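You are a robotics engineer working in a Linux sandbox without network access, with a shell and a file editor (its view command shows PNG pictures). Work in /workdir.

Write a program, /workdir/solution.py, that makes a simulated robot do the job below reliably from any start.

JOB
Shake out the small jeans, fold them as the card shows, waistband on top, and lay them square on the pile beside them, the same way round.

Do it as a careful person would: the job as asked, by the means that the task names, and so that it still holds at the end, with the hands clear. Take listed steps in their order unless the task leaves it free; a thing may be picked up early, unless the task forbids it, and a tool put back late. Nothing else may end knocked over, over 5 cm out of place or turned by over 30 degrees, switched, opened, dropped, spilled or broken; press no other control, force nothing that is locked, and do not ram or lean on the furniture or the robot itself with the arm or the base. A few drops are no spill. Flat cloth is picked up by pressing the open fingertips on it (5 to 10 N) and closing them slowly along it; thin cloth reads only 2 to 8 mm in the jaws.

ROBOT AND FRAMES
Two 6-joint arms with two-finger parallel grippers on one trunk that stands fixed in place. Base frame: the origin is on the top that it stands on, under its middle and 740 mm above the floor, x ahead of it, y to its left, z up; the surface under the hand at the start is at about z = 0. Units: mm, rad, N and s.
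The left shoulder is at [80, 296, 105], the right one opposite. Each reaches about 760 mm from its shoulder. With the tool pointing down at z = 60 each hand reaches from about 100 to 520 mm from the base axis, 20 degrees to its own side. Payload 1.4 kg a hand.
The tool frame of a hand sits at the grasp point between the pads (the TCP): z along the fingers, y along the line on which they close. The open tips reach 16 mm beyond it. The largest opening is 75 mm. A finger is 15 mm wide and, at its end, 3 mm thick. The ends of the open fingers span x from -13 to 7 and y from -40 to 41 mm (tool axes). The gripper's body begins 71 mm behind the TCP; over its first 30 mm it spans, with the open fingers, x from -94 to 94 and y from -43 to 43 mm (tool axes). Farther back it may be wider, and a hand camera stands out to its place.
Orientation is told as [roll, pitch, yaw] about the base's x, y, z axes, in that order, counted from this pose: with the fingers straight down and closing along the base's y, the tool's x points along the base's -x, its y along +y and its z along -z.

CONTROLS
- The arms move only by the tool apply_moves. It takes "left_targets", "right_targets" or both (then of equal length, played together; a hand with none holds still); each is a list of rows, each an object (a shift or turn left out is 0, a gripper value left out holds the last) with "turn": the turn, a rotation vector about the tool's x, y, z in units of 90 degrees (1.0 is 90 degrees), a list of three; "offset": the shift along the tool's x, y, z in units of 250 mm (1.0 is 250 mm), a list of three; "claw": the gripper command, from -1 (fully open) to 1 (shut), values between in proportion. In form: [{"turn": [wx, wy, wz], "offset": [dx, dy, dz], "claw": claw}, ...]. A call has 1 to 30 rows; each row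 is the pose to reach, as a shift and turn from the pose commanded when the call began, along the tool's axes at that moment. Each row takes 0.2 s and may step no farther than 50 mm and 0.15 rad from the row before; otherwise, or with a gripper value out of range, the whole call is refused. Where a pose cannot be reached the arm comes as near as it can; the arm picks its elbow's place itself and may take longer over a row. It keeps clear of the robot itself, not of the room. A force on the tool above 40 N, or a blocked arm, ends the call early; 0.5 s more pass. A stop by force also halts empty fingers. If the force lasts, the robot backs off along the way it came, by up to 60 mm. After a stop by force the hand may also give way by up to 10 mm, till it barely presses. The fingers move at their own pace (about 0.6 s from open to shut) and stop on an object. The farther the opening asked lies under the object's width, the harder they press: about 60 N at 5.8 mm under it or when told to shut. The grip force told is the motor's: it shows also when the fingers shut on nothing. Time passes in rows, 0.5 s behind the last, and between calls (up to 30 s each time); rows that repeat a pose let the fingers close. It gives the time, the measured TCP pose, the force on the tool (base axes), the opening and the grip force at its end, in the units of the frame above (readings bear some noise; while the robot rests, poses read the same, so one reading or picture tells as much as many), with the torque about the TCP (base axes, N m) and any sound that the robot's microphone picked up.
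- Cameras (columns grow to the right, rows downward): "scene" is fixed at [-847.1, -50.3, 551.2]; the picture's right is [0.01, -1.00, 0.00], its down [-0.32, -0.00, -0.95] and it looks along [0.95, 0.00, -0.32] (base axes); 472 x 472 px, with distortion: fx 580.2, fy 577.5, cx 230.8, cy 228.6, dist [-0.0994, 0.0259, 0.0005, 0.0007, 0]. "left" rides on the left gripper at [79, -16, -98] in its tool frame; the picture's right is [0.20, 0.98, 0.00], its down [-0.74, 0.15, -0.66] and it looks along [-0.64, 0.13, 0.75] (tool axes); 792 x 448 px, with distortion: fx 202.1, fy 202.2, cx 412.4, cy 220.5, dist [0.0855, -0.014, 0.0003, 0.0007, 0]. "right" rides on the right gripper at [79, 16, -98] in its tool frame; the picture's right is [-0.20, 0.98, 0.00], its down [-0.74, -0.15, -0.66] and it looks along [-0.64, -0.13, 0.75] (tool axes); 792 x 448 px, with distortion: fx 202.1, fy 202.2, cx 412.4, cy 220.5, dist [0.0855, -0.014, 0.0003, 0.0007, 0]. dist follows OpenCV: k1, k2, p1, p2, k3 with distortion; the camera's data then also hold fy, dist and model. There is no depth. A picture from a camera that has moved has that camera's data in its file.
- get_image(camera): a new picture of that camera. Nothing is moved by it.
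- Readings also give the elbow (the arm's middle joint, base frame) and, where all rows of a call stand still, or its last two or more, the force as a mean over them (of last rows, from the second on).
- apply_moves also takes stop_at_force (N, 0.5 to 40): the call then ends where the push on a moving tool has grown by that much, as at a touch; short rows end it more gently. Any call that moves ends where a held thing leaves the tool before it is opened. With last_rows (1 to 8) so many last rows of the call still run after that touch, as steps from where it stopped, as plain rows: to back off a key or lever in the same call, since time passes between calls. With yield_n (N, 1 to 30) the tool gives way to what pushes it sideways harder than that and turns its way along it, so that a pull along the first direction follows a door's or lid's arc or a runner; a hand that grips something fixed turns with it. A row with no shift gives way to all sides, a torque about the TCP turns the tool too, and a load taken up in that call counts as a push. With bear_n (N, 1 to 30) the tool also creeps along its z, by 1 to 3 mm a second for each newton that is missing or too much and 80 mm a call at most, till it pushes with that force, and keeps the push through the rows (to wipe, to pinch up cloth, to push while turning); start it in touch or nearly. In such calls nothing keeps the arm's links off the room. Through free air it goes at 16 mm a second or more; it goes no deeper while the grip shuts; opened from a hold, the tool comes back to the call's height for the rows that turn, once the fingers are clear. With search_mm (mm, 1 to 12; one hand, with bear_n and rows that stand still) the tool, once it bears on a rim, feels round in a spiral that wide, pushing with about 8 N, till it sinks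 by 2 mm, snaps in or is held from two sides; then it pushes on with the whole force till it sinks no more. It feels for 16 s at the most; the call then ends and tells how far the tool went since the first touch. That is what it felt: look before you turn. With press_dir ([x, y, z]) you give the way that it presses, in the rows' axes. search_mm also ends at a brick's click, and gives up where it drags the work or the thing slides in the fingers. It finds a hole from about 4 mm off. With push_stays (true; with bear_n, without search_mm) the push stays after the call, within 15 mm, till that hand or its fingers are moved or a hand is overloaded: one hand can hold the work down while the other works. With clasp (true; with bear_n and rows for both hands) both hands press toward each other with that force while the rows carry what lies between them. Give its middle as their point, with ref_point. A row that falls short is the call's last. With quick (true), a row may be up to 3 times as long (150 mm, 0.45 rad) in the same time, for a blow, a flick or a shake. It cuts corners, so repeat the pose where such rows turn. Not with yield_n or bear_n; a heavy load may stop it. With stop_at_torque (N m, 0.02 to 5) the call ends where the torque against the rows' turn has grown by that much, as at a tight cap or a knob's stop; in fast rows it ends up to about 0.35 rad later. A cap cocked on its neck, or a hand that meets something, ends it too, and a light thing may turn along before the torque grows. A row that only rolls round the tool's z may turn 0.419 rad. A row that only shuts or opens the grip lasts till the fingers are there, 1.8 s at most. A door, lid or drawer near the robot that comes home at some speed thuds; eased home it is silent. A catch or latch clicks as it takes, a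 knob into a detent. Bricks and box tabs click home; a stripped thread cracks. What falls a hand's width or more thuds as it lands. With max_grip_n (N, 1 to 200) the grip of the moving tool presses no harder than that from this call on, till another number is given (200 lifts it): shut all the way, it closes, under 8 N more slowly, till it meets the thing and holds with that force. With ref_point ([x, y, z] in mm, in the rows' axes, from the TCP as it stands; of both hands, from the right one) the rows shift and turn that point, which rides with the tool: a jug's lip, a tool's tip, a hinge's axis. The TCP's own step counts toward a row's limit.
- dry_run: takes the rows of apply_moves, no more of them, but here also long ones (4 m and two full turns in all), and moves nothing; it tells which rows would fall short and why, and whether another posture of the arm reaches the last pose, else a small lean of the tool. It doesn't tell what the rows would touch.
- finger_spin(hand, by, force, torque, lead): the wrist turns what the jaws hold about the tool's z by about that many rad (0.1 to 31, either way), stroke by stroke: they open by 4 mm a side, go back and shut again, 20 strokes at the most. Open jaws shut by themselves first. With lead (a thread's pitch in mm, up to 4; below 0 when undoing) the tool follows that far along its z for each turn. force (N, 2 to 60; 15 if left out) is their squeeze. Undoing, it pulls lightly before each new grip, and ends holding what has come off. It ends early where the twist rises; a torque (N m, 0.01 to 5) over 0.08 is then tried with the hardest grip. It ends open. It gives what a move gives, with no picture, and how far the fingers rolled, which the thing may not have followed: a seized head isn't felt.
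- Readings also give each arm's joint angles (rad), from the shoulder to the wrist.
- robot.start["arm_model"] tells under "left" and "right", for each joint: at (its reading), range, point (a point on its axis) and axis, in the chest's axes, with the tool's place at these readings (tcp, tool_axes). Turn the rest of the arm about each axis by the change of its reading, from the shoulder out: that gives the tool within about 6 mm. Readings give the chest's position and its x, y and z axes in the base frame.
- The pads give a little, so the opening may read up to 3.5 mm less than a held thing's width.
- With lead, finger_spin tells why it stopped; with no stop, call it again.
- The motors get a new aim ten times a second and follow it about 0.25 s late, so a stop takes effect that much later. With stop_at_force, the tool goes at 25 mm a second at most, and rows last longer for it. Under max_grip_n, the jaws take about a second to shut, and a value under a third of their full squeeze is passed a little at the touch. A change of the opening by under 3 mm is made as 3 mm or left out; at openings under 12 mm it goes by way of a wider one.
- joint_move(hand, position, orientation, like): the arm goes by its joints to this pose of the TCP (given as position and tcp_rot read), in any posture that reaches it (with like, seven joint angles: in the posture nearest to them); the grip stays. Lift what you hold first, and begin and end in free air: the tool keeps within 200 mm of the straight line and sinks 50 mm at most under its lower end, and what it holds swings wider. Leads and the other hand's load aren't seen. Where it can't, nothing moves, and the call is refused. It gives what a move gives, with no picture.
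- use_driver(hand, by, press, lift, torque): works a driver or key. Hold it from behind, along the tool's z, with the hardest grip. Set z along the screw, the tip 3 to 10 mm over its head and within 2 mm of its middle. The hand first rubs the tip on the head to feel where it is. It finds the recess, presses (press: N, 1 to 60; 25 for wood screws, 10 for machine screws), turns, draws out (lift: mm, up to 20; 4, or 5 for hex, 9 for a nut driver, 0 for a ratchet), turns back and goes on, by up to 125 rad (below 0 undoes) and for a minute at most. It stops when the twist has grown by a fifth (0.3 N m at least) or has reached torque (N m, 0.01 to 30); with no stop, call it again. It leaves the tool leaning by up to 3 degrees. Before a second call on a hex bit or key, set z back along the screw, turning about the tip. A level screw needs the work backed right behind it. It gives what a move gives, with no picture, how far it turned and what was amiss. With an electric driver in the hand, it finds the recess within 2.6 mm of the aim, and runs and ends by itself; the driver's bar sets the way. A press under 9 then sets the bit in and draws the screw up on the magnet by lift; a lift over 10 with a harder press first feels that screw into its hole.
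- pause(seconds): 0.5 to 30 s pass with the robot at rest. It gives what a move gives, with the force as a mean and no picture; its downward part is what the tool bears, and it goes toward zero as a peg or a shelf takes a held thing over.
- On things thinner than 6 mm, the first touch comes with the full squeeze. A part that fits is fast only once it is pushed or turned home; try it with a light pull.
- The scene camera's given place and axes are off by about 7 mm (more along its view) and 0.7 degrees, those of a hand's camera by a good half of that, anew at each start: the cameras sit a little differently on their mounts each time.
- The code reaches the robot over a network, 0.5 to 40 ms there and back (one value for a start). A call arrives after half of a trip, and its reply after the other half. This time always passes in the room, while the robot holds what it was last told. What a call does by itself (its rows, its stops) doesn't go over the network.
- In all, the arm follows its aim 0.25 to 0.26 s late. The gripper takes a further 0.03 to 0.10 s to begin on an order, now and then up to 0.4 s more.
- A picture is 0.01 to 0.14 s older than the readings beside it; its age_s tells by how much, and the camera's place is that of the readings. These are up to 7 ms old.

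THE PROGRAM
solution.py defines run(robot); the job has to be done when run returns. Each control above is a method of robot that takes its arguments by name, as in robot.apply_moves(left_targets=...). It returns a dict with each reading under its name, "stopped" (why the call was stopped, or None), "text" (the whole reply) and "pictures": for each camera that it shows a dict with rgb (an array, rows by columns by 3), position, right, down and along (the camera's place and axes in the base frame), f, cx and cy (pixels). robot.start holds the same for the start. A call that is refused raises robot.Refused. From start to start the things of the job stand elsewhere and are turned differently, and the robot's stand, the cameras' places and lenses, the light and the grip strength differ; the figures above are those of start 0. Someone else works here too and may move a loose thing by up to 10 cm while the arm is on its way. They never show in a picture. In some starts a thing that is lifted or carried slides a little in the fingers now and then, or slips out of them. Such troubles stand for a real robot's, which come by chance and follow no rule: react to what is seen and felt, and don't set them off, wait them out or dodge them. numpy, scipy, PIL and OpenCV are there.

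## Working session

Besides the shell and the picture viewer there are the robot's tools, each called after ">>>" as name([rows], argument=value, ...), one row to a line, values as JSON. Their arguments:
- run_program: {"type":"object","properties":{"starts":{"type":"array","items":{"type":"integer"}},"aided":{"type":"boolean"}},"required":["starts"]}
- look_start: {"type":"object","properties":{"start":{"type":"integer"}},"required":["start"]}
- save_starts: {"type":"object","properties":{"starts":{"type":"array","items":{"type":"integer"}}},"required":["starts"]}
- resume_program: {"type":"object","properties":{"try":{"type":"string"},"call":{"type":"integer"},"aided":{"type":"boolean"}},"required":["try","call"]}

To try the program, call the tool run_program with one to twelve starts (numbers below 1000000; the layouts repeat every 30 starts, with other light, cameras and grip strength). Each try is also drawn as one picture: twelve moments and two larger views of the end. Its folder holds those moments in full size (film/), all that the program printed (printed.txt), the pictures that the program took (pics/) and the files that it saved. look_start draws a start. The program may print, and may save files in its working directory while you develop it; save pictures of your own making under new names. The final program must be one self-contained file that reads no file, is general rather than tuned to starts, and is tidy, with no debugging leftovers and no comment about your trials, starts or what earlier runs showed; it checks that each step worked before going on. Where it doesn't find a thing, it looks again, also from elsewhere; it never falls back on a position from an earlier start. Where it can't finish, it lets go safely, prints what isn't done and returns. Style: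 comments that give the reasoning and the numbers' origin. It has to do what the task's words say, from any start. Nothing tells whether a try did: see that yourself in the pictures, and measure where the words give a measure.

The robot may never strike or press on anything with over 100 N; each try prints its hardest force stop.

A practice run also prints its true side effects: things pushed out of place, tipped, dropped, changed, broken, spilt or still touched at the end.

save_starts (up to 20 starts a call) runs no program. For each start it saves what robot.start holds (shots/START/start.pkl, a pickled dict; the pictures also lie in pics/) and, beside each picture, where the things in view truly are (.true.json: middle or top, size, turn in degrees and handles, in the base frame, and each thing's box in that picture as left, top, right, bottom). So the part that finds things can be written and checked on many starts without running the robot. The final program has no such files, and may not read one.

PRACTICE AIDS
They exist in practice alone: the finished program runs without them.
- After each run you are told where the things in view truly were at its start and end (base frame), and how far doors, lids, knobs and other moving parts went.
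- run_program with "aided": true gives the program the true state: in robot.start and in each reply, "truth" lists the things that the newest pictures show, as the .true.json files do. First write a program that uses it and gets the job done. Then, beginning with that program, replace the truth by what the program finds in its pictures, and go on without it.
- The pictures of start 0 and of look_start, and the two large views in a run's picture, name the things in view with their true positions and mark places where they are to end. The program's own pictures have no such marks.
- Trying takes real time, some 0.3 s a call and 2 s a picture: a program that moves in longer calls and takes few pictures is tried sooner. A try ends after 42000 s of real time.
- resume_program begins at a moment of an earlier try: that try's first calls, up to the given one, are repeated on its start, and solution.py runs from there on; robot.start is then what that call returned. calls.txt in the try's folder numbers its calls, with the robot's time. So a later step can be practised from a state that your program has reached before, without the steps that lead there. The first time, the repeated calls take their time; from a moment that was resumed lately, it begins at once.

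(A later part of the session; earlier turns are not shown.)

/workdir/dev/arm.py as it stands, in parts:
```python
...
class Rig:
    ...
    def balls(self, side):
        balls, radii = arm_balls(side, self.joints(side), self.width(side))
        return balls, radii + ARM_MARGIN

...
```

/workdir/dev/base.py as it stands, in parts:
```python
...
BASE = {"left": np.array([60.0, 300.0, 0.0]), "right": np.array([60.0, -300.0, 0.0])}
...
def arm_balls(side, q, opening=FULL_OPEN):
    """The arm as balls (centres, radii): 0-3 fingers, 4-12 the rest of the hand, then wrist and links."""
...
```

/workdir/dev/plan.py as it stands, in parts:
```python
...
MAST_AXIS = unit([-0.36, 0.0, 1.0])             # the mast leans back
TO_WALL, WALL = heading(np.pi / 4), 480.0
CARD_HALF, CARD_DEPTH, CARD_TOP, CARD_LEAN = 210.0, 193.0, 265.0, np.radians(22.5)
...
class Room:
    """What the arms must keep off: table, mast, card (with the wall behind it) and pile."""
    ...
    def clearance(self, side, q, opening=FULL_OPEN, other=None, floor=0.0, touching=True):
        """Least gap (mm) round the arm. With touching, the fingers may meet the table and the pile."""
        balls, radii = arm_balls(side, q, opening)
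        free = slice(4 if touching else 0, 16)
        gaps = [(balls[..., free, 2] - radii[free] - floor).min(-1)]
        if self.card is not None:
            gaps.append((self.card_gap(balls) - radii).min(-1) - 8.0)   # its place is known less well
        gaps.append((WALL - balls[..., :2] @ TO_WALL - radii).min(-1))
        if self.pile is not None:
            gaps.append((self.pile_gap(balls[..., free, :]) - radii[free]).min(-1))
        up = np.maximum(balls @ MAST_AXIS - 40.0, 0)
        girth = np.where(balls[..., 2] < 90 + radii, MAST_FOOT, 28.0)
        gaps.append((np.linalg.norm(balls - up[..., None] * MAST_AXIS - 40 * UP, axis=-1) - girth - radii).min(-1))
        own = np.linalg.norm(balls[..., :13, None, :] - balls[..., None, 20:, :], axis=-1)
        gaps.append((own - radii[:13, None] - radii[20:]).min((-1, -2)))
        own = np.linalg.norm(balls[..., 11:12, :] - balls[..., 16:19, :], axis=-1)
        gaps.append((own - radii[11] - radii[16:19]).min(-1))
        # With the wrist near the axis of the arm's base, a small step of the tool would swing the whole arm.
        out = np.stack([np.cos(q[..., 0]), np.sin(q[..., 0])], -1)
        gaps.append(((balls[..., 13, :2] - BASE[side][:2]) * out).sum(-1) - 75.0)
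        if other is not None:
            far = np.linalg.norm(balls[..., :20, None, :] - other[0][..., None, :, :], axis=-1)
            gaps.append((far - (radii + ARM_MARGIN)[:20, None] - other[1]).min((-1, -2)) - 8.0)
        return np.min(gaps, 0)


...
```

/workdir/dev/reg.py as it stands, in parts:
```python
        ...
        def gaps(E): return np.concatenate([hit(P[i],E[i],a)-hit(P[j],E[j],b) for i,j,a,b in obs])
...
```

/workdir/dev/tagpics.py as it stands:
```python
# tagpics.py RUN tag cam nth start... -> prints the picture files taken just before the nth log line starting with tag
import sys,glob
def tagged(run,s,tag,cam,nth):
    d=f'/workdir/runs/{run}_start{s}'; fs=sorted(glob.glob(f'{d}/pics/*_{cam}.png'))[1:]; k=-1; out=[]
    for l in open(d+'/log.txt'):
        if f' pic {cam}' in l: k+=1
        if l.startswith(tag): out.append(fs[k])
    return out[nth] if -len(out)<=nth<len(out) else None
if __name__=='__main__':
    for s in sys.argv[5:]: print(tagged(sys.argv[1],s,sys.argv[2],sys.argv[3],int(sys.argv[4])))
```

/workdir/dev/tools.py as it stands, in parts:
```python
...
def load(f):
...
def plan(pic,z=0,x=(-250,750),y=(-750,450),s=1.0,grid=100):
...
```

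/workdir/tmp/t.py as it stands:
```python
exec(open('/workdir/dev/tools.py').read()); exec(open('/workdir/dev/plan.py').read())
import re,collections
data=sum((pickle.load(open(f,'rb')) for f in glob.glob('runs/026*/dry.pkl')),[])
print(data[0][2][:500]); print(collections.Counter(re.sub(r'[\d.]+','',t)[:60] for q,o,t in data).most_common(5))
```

```bash
cd /workdir && cat >> tmp/t.py <<'E'
rows=[]
for q,o,t in data:
    m=re.search(r'\(row (\d+): ([^;]*)',t)
    if not m or int(m[1])==1: continue
    k=int(m[1])-1; b,r=arm_balls('right',q[k],o); own=np.linalg.norm(b[:16,None]-b[None,20:],axis=-1)-r[:16,None]-r[20:]; j=np.unravel_index(own.argmin(),own.shape)
    rows.append((Room().clearance('right',q[k],o,floor=-99).round(),own.min().round(),int(j[0]),int(j[1]+20),o,m[2][-12:],q[k].round(2),(b[j[0]]-BASE['right']).round()))
rows.sort(key=lambda a:-a[1]); print(len(rows)); 
for r in rows[:25]+rows[25::10]: print(*r)
E
python3 tmp/t.py | tail -42
```

```text
right hand would fall short: row 26, 27, 28, 29, 30 (row 26: the arm would meet the robot's body; short by 5.0 mm and 0.017 rad; no clear posture reaches the last pose from here; it does with the tool turned by [0.244, 0.087, -0.017] rad about the base axes)
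[('every row is in reach', 102), ('right hand would fall short: row , , ,  (row : the arm would', 22), ('right hand would fall short: row , , , , , , , , , , , , , ,', 19), ('right hand would fall short: row , , , , ,  (row : the arm w', 19), ('right hand would fall short: row , , , ,  (row : the arm wou', 15)]
163
-13.0 159.0 15 21 75.0 robot's body [ 1.28  0.19  0.58 -0.82 -0.16  1.4 ] [ 82. 276. 237.]
-89.0 127.0 8 24 5.0 this posture [ 1.89 -1.29  0.59 -0.57  0.2  -1.38] [ -7.  52. 307.]
-101.0 102.0 7 24 75.0 robot's body [-1.04 -1.38  0.65 -0.55 -0.02  1.79] [ 19. -53. 263.]
16.0 79.0 11 24 5.0 robot's body [ 1.24 -0.29  0.9  -1.3  -0.55 -0.15] [ 24. 161.  83.]
61.0 58.0 15 24 5.0 robot's body [-0.8  -0.53  1.25 -1.35 -0.04 -0.7 ] [ 77. -79. 217.]
58.0 48.0 15 24 75.0 robot's body [-0.92 -0.6   1.29 -1.33 -0.28 -0.73] [ 60. -78. 214.]
28.0 48.0 15 24 75.0 robot's body [ 1.34 -0.54  1.29 -1.47  0.09  0.36] [ 24. 102. 209.]
40.0 48.0 15 24 75.0 robot's body [ 0.96 -0.47  1.29 -1.59 -0.49  0.28] [ 64.  91. 203.]
45.0 45.0 8 24 5.0 robot's body [ 1.16 -0.19  0.93 -0.57 -0.45 -1.63] [ 26. 140. 106.]
38.0 38.0 9 24 5.0 robot's body [ 1.14 -0.41  0.96 -0.56  0.16  0.99] [ 80. 108. 121.]
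24.0 37.0 15 24 75.0 robot's body [ 1.16 -0.83  1.33 -1.56 -0.35  0.09] [ 28.  63. 218.]
32.0 32.0 5 24 75.0 robot's body [-1.46 -0.11  0.99 -0.62 -0.48  0.66] [ 39. -96.  58.]
30.0 30.0 9 24 5.0 robot's body [-0.83 -0.57  1.04 -0.6   0.11  0.76] [  60. -110.  120.]
30.0 30.0 8 24 75.0 robot's body [ 0.84 -0.39  1.09 -0.75  0.14 -1.75] [96. 83. 86.]
27.0 27.0 9 24 5.0 robot's body [ 0.53 -0.66  0.96 -0.43 -0.39  0.44] [100.  64. 142.]
11.0 27.0 11 24 75.0 robot's body [ 1.6  -0.04  1.04 -0.82  0.56 -0.58] [ 82.  60. 123.]
38.0 27.0 15 24 5.0 robot's body [ 0.48 -0.69  1.37 -1.54 -0.41  0.06] [ 71.  37. 201.]
27.0 27.0 11 25 75.0 robot's body [-0.42 -0.49  1.26 -1.37  0.37 -0.32] [ 50. -74.  36.]
26.0 26.0 11 24 5.0 robot's body [ 1.18 -0.4   1.06 -1.16  0.34  0.02] [41. 92. 61.]
25.0 25.0 11 24 75.0 robot's body [-0.12 -0.67  1.23 -1.06 -0.1  -0.65] [ 56. -67.  53.]
24.0 24.0 9 24 75.0 robot's body [ 0.34 -0.16  1.11 -0.7  -0.6   1.02] [92. 66. 65.]
23.0 23.0 9 24 5.0 robot's body [-1.18 -0.37  0.95 -0.49  0.08  1.52] [  38. -114.  119.]
20.0 20.0 8 24 5.0 robot's body [ 0.56 -0.47  0.95 -0.38  0.47 -0.54] [104.  50. 128.]
20.0 20.0 11 24 5.0 robot's body [ 0.33 -0.48  1.18 -1.21 -0.3   0.11] [51. 68. 55.]
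19.0 19.0 11 24 5.0 robot's body [ 0.07 -0.64  1.25 -1.06 -0.33  0.33] [35. 78. 71.]
19.0 19.0 8 24 5.0 robot's body [ 0.02 -0.43  0.94 -0.34  0.47 -0.47] [114.  -9. 126.]
12.0 12.0 11 23 5.0 robot's body [ 0.76 -0.73  0.96 -0.45  0.31 -0.47] [ 43. -45. 160.]
7.0 7.0 11 24 75.0 robot's body [-0.28 -1.14  1.28 -1.01  0.4  -0.42] [ 20. -69.  70.]
4.0 4.0 11 24 75.0 robot's body [-1.15 -0.91  1.18 -1.12 -0.1  -0.03] [ 48. -65.  72.]
-36.0 1.0 11 24 5.0 robot's body [ 0.04 -1.47  1.13 -0.9  -0.27  0.25] [ 40.  64. 114.]
-2.0 0.0 11 24 75.0 robot's body [ 1.21 -1.1   1.09 -0.62 -0.28 -0.8 ] [73. 14. 99.]
-6.0 -1.0 9 24 5.0 robot's body [ 0.4  -1.17  1.28 -0.71 -0.6   0.99] [ 72.  64. 106.]
-2.0 -2.0 12 24 5.0 robot's body [-0.91 -0.89  1.2  -0.77  0.36  0.47] [ 61. -43. 103.]
-4.0 -4.0 11 24 75.0 robot's body [ 1.56 -0.31  1.12 -1.04  0.54 -0.23] [45. 49. 73.]
-6.0 -6.0 11 25 5.0 robot's body [ 0.16 -0.59  1.25 -1.17 -0.5  -0.26] [52. 21. 37.]
-7.0 -7.0 11 24 5.0 robot's body [ 0.7  -1.24  1.08 -1.   -0.18 -0.28] [ 66.  43. 114.]
-8.0 -8.0 11 24 75.0 robot's body [-0.41 -0.25  0.95 -0.72  0.56  0.41] [73. -5. 84.]
-10.0 -10.0 11 24 5.0 robot's body [-1.84 -0.25  0.94 -0.83 -0.49 -0.13] [ 10. -73. 105.]
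-14.0 -14.0 9 24 75.0 robot's body [-0.84 -0.69  1.25 -0.62 -0.44  1.59] [ 72. -29.  83.]
```

```bash
cd /workdir && cat > tmp/t.py <<'E'
exec(open('/workdir/dev/tools.py').read()); exec(open('/workdir/dev/plan.py').read())
import re
data=sum((pickle.load(open(f,'rb')) for f in glob.glob('runs/026*/dry.pkl')),[])
bad=[];good=[]
for q,o,t in data:
    m=re.search(r'\(row (\d+): ([^;]*)',t)
    if m and (int(m[1])==1 or 'body' not in m[2]): continue
    k=int(m[1])-1 if m else len(q)
    if m and Room().clearance('right',q[k],o,floor=-99)>-12: bad.append(arm_balls('right',q[k],o)[0][:16]-BASE['right'])
    good+=list(arm_balls('right',q[:k],o)[0][:,:16]-BASE['right'])
    if m and Room().clearance('right',q[k],o,floor=-99)>14:
        b,r=arm_balls('right',q[k],o); b=b[:13]-BASE['right']; g=np.linalg.norm(np.maximum(abs(b-[0,0,0])-[36,100,60],0),axis=1)-r[:13]; c=np.hypot(b[:,0],b[:,1])-r[:13]
        print(q[k].round(2),o,Room().clearance('right',q[k],o,floor=-99).round(),'box',g.min().round(),g.argmin(),b[g.argmin()].round(),'col',c.min().round(),c.argmin(),b[c.argmin(),2].round())
E
python3 tmp/t.py
```

```text
[-0.92 -0.6   1.29 -1.33 -0.28 -0.73] 75.0 58.0 box -5.0 11 [  20. -117.   25.] col 97.0 11 25.0
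[ 1.18 -0.4   1.06 -1.16  0.34  0.02] 5.0 26.0 box -17.0 11 [41. 92. 61.] col 78.0 11 61.0
[ 0.34 -0.16  1.11 -0.7  -0.6   1.02] 75.0 24.0 box -12.0 3 [ 38. 103.  33.] col 75.0 5 58.0
[-1.62 -0.92  1.4  -1.14 -0.28  0.61] 5.0 25.0 box 4.0 9 [  -9. -136.   70.] col 86.0 12 84.0
[ 0.65 -0.83  1.33 -0.97 -0.14  1.25] 75.0 21.0 box 9.0 5 [65. 79. 37.] col 78.0 9 69.0
[-0.83 -0.57  1.04 -0.6   0.11  0.76] 5.0 30.0 box 31.0 9 [  60. -110.  120.] col 90.0 11 113.0
[ 1.24 -0.29  0.9  -1.3  -0.55 -0.15] 5.0 16.0 box 43.0 11 [ 24. 161.  83.] col 141.0 11 83.0
[-1.52 -0.73  1.19 -0.91 -0.3   0.37] 5.0 14.0 box 22.0 5 [  35. -139.   77.] col 63.0 11 92.0
[ 0.53 -0.66  0.96 -0.43 -0.39  0.44] 5.0 27.0 box 18.0 1 [ 49. 120.  64.] col 67.0 11 180.0
[ 1.34 -0.54  1.29 -1.47  0.09  0.36] 75.0 28.0 box -2.0 11 [-29. 120.  25.] col 102.0 11 25.0
[ 1.16 -0.19  0.93 -0.57 -0.45 -1.63] 5.0 45.0 box 27.0 8 [ 26. 140. 106.] col 108.0 8 106.0
[-1.18 -0.37  0.95 -0.49  0.08  1.52] 5.0 23.0 box 23.0 3 [  71. -115.   52.] col 86.0 9 119.0
[ 0.07 -0.64  1.25 -1.06 -0.33  0.33] 5.0 19.0 box -11.0 11 [35. 78. 71.] col 63.0 11 71.0
[ 0.56 -0.47  0.95 -0.38  0.47 -0.54] 5.0 20.0 box 62.0 8 [104.  50. 128.] col 56.0 11 189.0
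[-1.1  -0.46  1.05 -1.01 -0.37 -0.52] 75.0 17.0 box -14.0 11 [ 18. -92.  68.] col 72.0 11 68.0
[ 0.96 -0.47  1.29 -1.59 -0.49  0.28] 75.0 40.0 box 1.0 11 [ -5. 123.  42.] col 101.0 11 42.0
[-1.46 -0.11  0.99 -0.62 -0.48  0.66] 75.0 32.0 box -17.0 5 [ 39. -96.  58.] col 84.0 5 58.0
[ 1.16 -0.83  1.33 -1.56 -0.35  0.09] 75.0 24.0 box 0.0 11 [  2. 122.  44.] col 100.0 11 44.0
[ 0.02 -0.43  0.94 -0.34  0.47 -0.47] 5.0 19.0 box 37.0 0 [ 79. -91.  63.] col 47.0 11 191.0
[ 0.33 -0.48  1.18 -1.21 -0.3   0.11] 5.0 20.0 box -7.0 11 [51. 68. 55.] col 63.0 11 55.0
[ 0.48 -0.69  1.37 -1.54 -0.41  0.06] 5.0 38.0 box -3.0 11 [55. 82. 22.] col 76.0 11 22.0
[ 0.84 -0.39  1.09 -0.75  0.14 -1.75] 75.0 30.0 box 16.0 6 [69. 79. 60.] col 87.0 6 60.0
[ 1.14 -0.41  0.96 -0.56  0.16  0.99] 5.0 38.0 box 11.0 3 [ 53. 119.  53.] col 100.0 9 121.0
[-0.8  -0.53  1.25 -1.35 -0.04 -0.7 ] 5.0 61.0 box 1.0 11 [  22. -123.   39.] col 103.0 11 39.0
[-0.12 -0.67  1.23 -1.06 -0.1  -0.65] 75.0 25.0 box -2.0 11 [ 56. -67.  53.] col 66.0 11 53.0
[-0.42 -0.49  1.26 -1.37  0.37 -0.32] 75.0 27.0 box -8.0 11 [ 50. -74.  36.] col 67.0 11 36.0
```

```bash
cd /workdir && python3 - <<'E'
s=open('dev/plan.py').read()
s=s.replace("        own = np.linalg.norm(balls[..., 11:12, :]","        own = np.linalg.norm(np.maximum(abs(balls[..., :13, :] - BASE[side]) - BASE_BOX, 0), axis=-1)\n        gaps.append((own - radii[:13]).min(-1))\n        own = np.linalg.norm(balls[..., 11:12, :]")
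s=s.replace("TO_WALL, WALL","BASE_BOX = np.array([45.0, 110.0, 85.0])        # half extents of the space that the robot keeps free round an arm's base\nTO_WALL, WALL",1)
open('dev/plan.py','w').write(s)
E
K=5 S=0.8 O=b python3 dev/pv.py 024 "END:0" P 8 144 175 248 352;  K=5 S=0.8 O=c python3 dev/pv.py 025 "END:0" P 105 147 174 268 83; python3 -c "
import cv2,numpy as np; cv2.imwrite('tmp/a.png',np.vstack([cv2.imread('tmp/b.png'),cv2.imread('tmp/c.png')]))"
```

```text
(no output)
```

View /workdir/tmp/a.png

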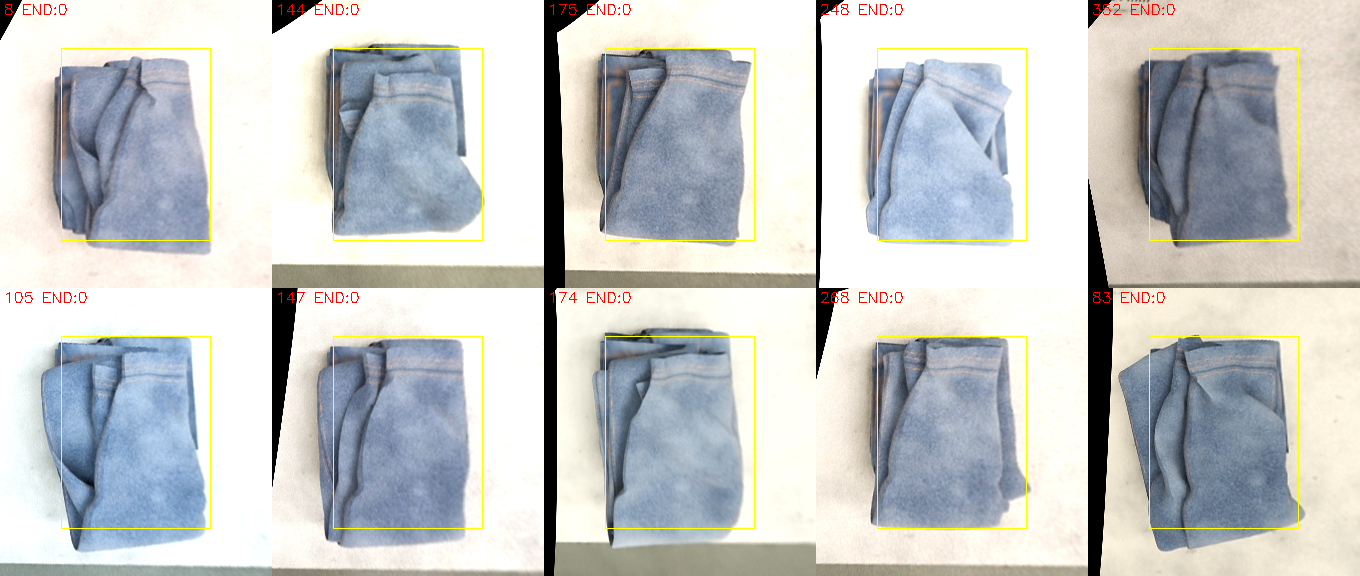

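```bash
cd /workdir
grep "move t" runs/025_start3/log.txt | awk '{print $4,$6}' | tr '\n' ';' | cut -c1-700; python3 - <<'E'
import cv2,glob,numpy as np
fs=sorted(glob.glob('/workdir/runs/025_start83/pics/*_right.png'))[:5]+sorted(glob.glob('/workdir/runs/025_start83/pics/*_left.png'))[1:5]
ims=[cv2.resize(cv2.imread(f),None,fx=.6,fy=.6,interpolation=cv2.INTER_AREA) for f in fs]
cv2.imwrite('/workdir/tmp/a.png',np.vstack([np.hstack(ims[i:i+3]) for i in (0,3,6)]))
E
cat > tmp/t.py <<'E'
exec(open('/workdir/dev/tools.py').read())
uv=lambda p:(round((p[0]-p[1])/2**.5),round((p[0]+p[1])/2**.5),round(p[2]))
for k in range(30):
    s=pickle.load(open(f'shots/{k}/start.pkl','rb')); c=[t for cam in('scene','left','right') for t in json.load(open(f'shots/{k}/pics/000_{cam}.true.json'))['things'] if 'card' in t['name']][0]
    print(k,uv(s['left_position']),uv(s['right_position']),uv(c['centre'])[:2],round(c['yaw']),end=' | ' if k%2==0 else '\n')
E
python3 tmp/t.py
```

```text
5.0 18;8.5 20;10.5 23;14.2 27;16.8 30;20.4 34;25.3 38;26.7 40;29.7 43;33.9 47;41.5 56;48.2 65;49.4 85;51.1 134;55.7 267;57.5 298;62.5 302;65.4 305;69.5 309;70.4 310;71.5 328;73.5 375;77.3 462;80.0 514;84.2 600;86.7 664;88.7 719;90.3 758;91.7 796;92.4 815;93.7 850;96.2 917;98.2 968;105.0 1135;107.5 1195;109.9 1242;110.8 1259;115.4 1351;118.4 1427;119.8 1463;125.3 1590;128.9 1682;130.3 1721;135.7 1858;139.4 1943;140.8 1985;142.7 2035;147.5 2039;152.4 2054;153.3 2070;154.6 2101;157.9 2204;162.8 2366;163.8 2395;167.8 2509;168.7 2528;170.7 2554;174.0 2557;
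0 (38, 382, 133) (489, 70, 122) (403, 317) -51 | 1 (38, 383, 150) (491, 71, 122) (332, 334) -46
2 (39, 384, 179) (488, 68, 123) (308, 350) -46 | 3 (38, 382, 137) (489, 70, 122) (258, 288) -43
4 (35, 380, 146) (490, 71, 122) (331, 338) -41 | 5 (38, 383, 136) (491, 72, 121) (349, 345) -49
6 (40, 382, 122) (490, 70, 121) (313, 322) -49 | 7 (39, 382, 122) (490, 71, 122) (479, 301) -46
8 (38, 382, 126) (491, 71, 122) (474, 358) -44 | 9 (39, 385, 293) (489, 70, 121) (267, 359) -44
10 (39, 384, 178) (490, 71, 121) (308, 366) -43 | 11 (36, 381, 147) (489, 69, 122) (484, 296) -48
12 (38, 382, 136) (490, 70, 122) (441, 376) -45 | 13 (37, 382, 140) (488, 68, 125) (352, 339) -38
14 (38, 382, 128) (490, 71, 121) (345, 327) -44 | 15 (40, 384, 292) (490, 72, 121) (288, 313) -55
16 (39, 383, 120) (490, 70, 122) (424, 352) -50 | 17 (38, 383, 124) (490, 71, 122) (398, 329) -52
18 (39, 383, 119) (491, 72, 122) (378, 374) -45 | 19 (38, 382, 128) (489, 70, 121) (252, 312) -39
20 (39, 383, 122) (490, 72, 121) (445, 313) -43 | 21 (39, 382, 125) (490, 70, 122) (426, 288) -45
22 (38, 382, 132) (490, 70, 122) (441, 312) -49 | 23 (38, 382, 128) (490, 70, 122) (472, 315) -32
24 (38, 382, 128) (489, 70, 121) (453, 297) -50 | 25 (39, 383, 120) (490, 70, 122) (415, 349) -50
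26 (38, 383, 130) (491, 72, 122) (433, 338) -41 | 27 (40, 384, 180) (490, 71, 122) (299, 317) -57
28 (38, 382, 142) (491, 72, 122) (256, 327) -36 | 29 (38, 382, 131) (490, 70, 122) (250, 308) -39
```

View /workdir/tmp/a.png

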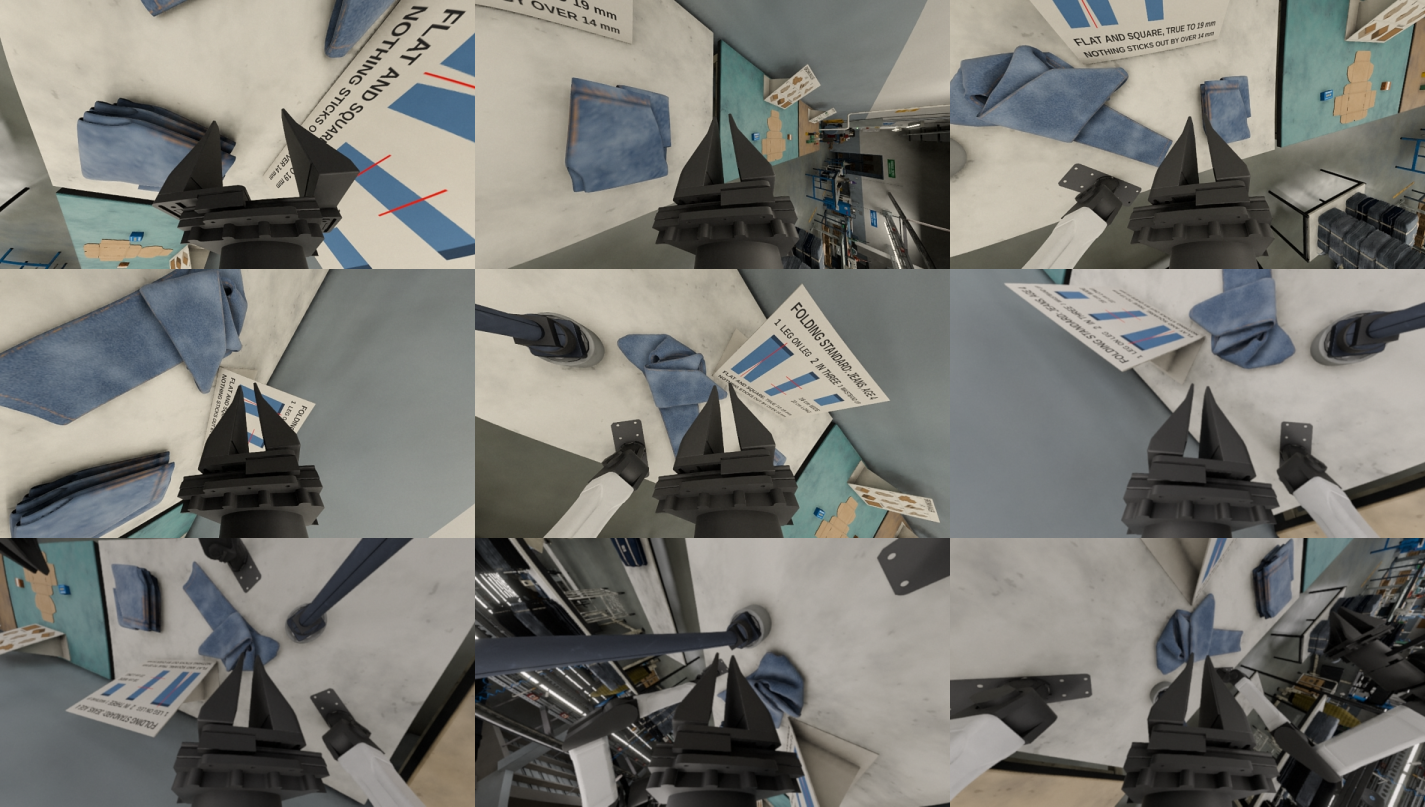

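```bash
cd /workdir; ls; ls dev runs 2>/dev/null | head -100; wc -l dev/*.py
```

```text
__pycache__
dev
pics
runs
shots
solution.py
start0
tmp
dev:
air.py
arm.py
base.py
base_v1.py
cal.py
crops.py
dbg.py
dry.sh
e1.py
e10.py
e11.py
e12.py
e13.py
e14.py
e15.py
e16.py
e17.py
e18.py
e19.py
e2.py
e20.py
e3.py
e4.py
e5.py
e6.py
e7.py
e8.py
e9.py
fake.py
front.py
grid.py
kin.py
last.py
late.py
mid.py
mk.sh
mont.py
plan.py
pv.py
r1.py
r2.py
r3.py
reg.py
reg2.py
see.py
sm.py
tagpics.py
tools.py
upright.py
view.py
vis.py
zoom.py

runs:
003_start0
004_start0
005_start17
006_start12
006_start16
006_start18
006_start8
007_start107
007_start137
007_start167
007_start17
007_start197
007_start227
007_start257
007_start287
007_start317
007_start347
007_start47
007_start77
008_start0
008_start125
008_start156
008_start187
008_start218
008_start249
008_start287
008_start31
008_start317
008_start347
008_start62
008_start94
009_start102
009_start12
009_start132
009_start162
009_start192
009_start222
009_start252
009_start282
009_start312
009_start342
009_start42
009_start72
010_start0
010_start124
    68 dev/air.py
   126 dev/arm.py
   167 dev/base.py
   143 dev/base_v1.py
    98 dev/cal.py
    12 dev/crops.py
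   171 dev/dbg.py
    30 dev/e1.py
    63 dev/e10.py
    32 dev/e11.py
    84 dev/e12.py
    56 dev/e13.py
    54 dev/e14.py
    64 dev/e15.py
    46 dev/e16.py
    72 dev/e17.py
    42 dev/e18.py
    47 dev/e19.py
    25 dev/e2.py
    16 dev/e20.py
    27 dev/e3.py
    20 dev/e4.py
    46 dev/e5.py
    26 dev/e6.py
    22 dev/e7.py
    18 dev/e8.py
    45 dev/e9.py
    33 dev/fake.py
    59 dev/front.py
    17 dev/grid.py
    32 dev/kin.py
    20 dev/last.py
   144 dev/late.py
    66 dev/mid.py
    11 dev/mont.py
   158 dev/plan.py
    22 dev/pv.py
     9 dev/r1.py
    26 dev/r2.py
     8 dev/r3.py
    59 dev/reg.py
    31 dev/reg2.py
    57 dev/see.py
    14 dev/sm.py
    10 dev/tagpics.py
    26 dev/tools.py
    12 dev/upright.py
    30 dev/view.py
    29 dev/vis.py
    16 dev/zoom.py
  2509 total
```

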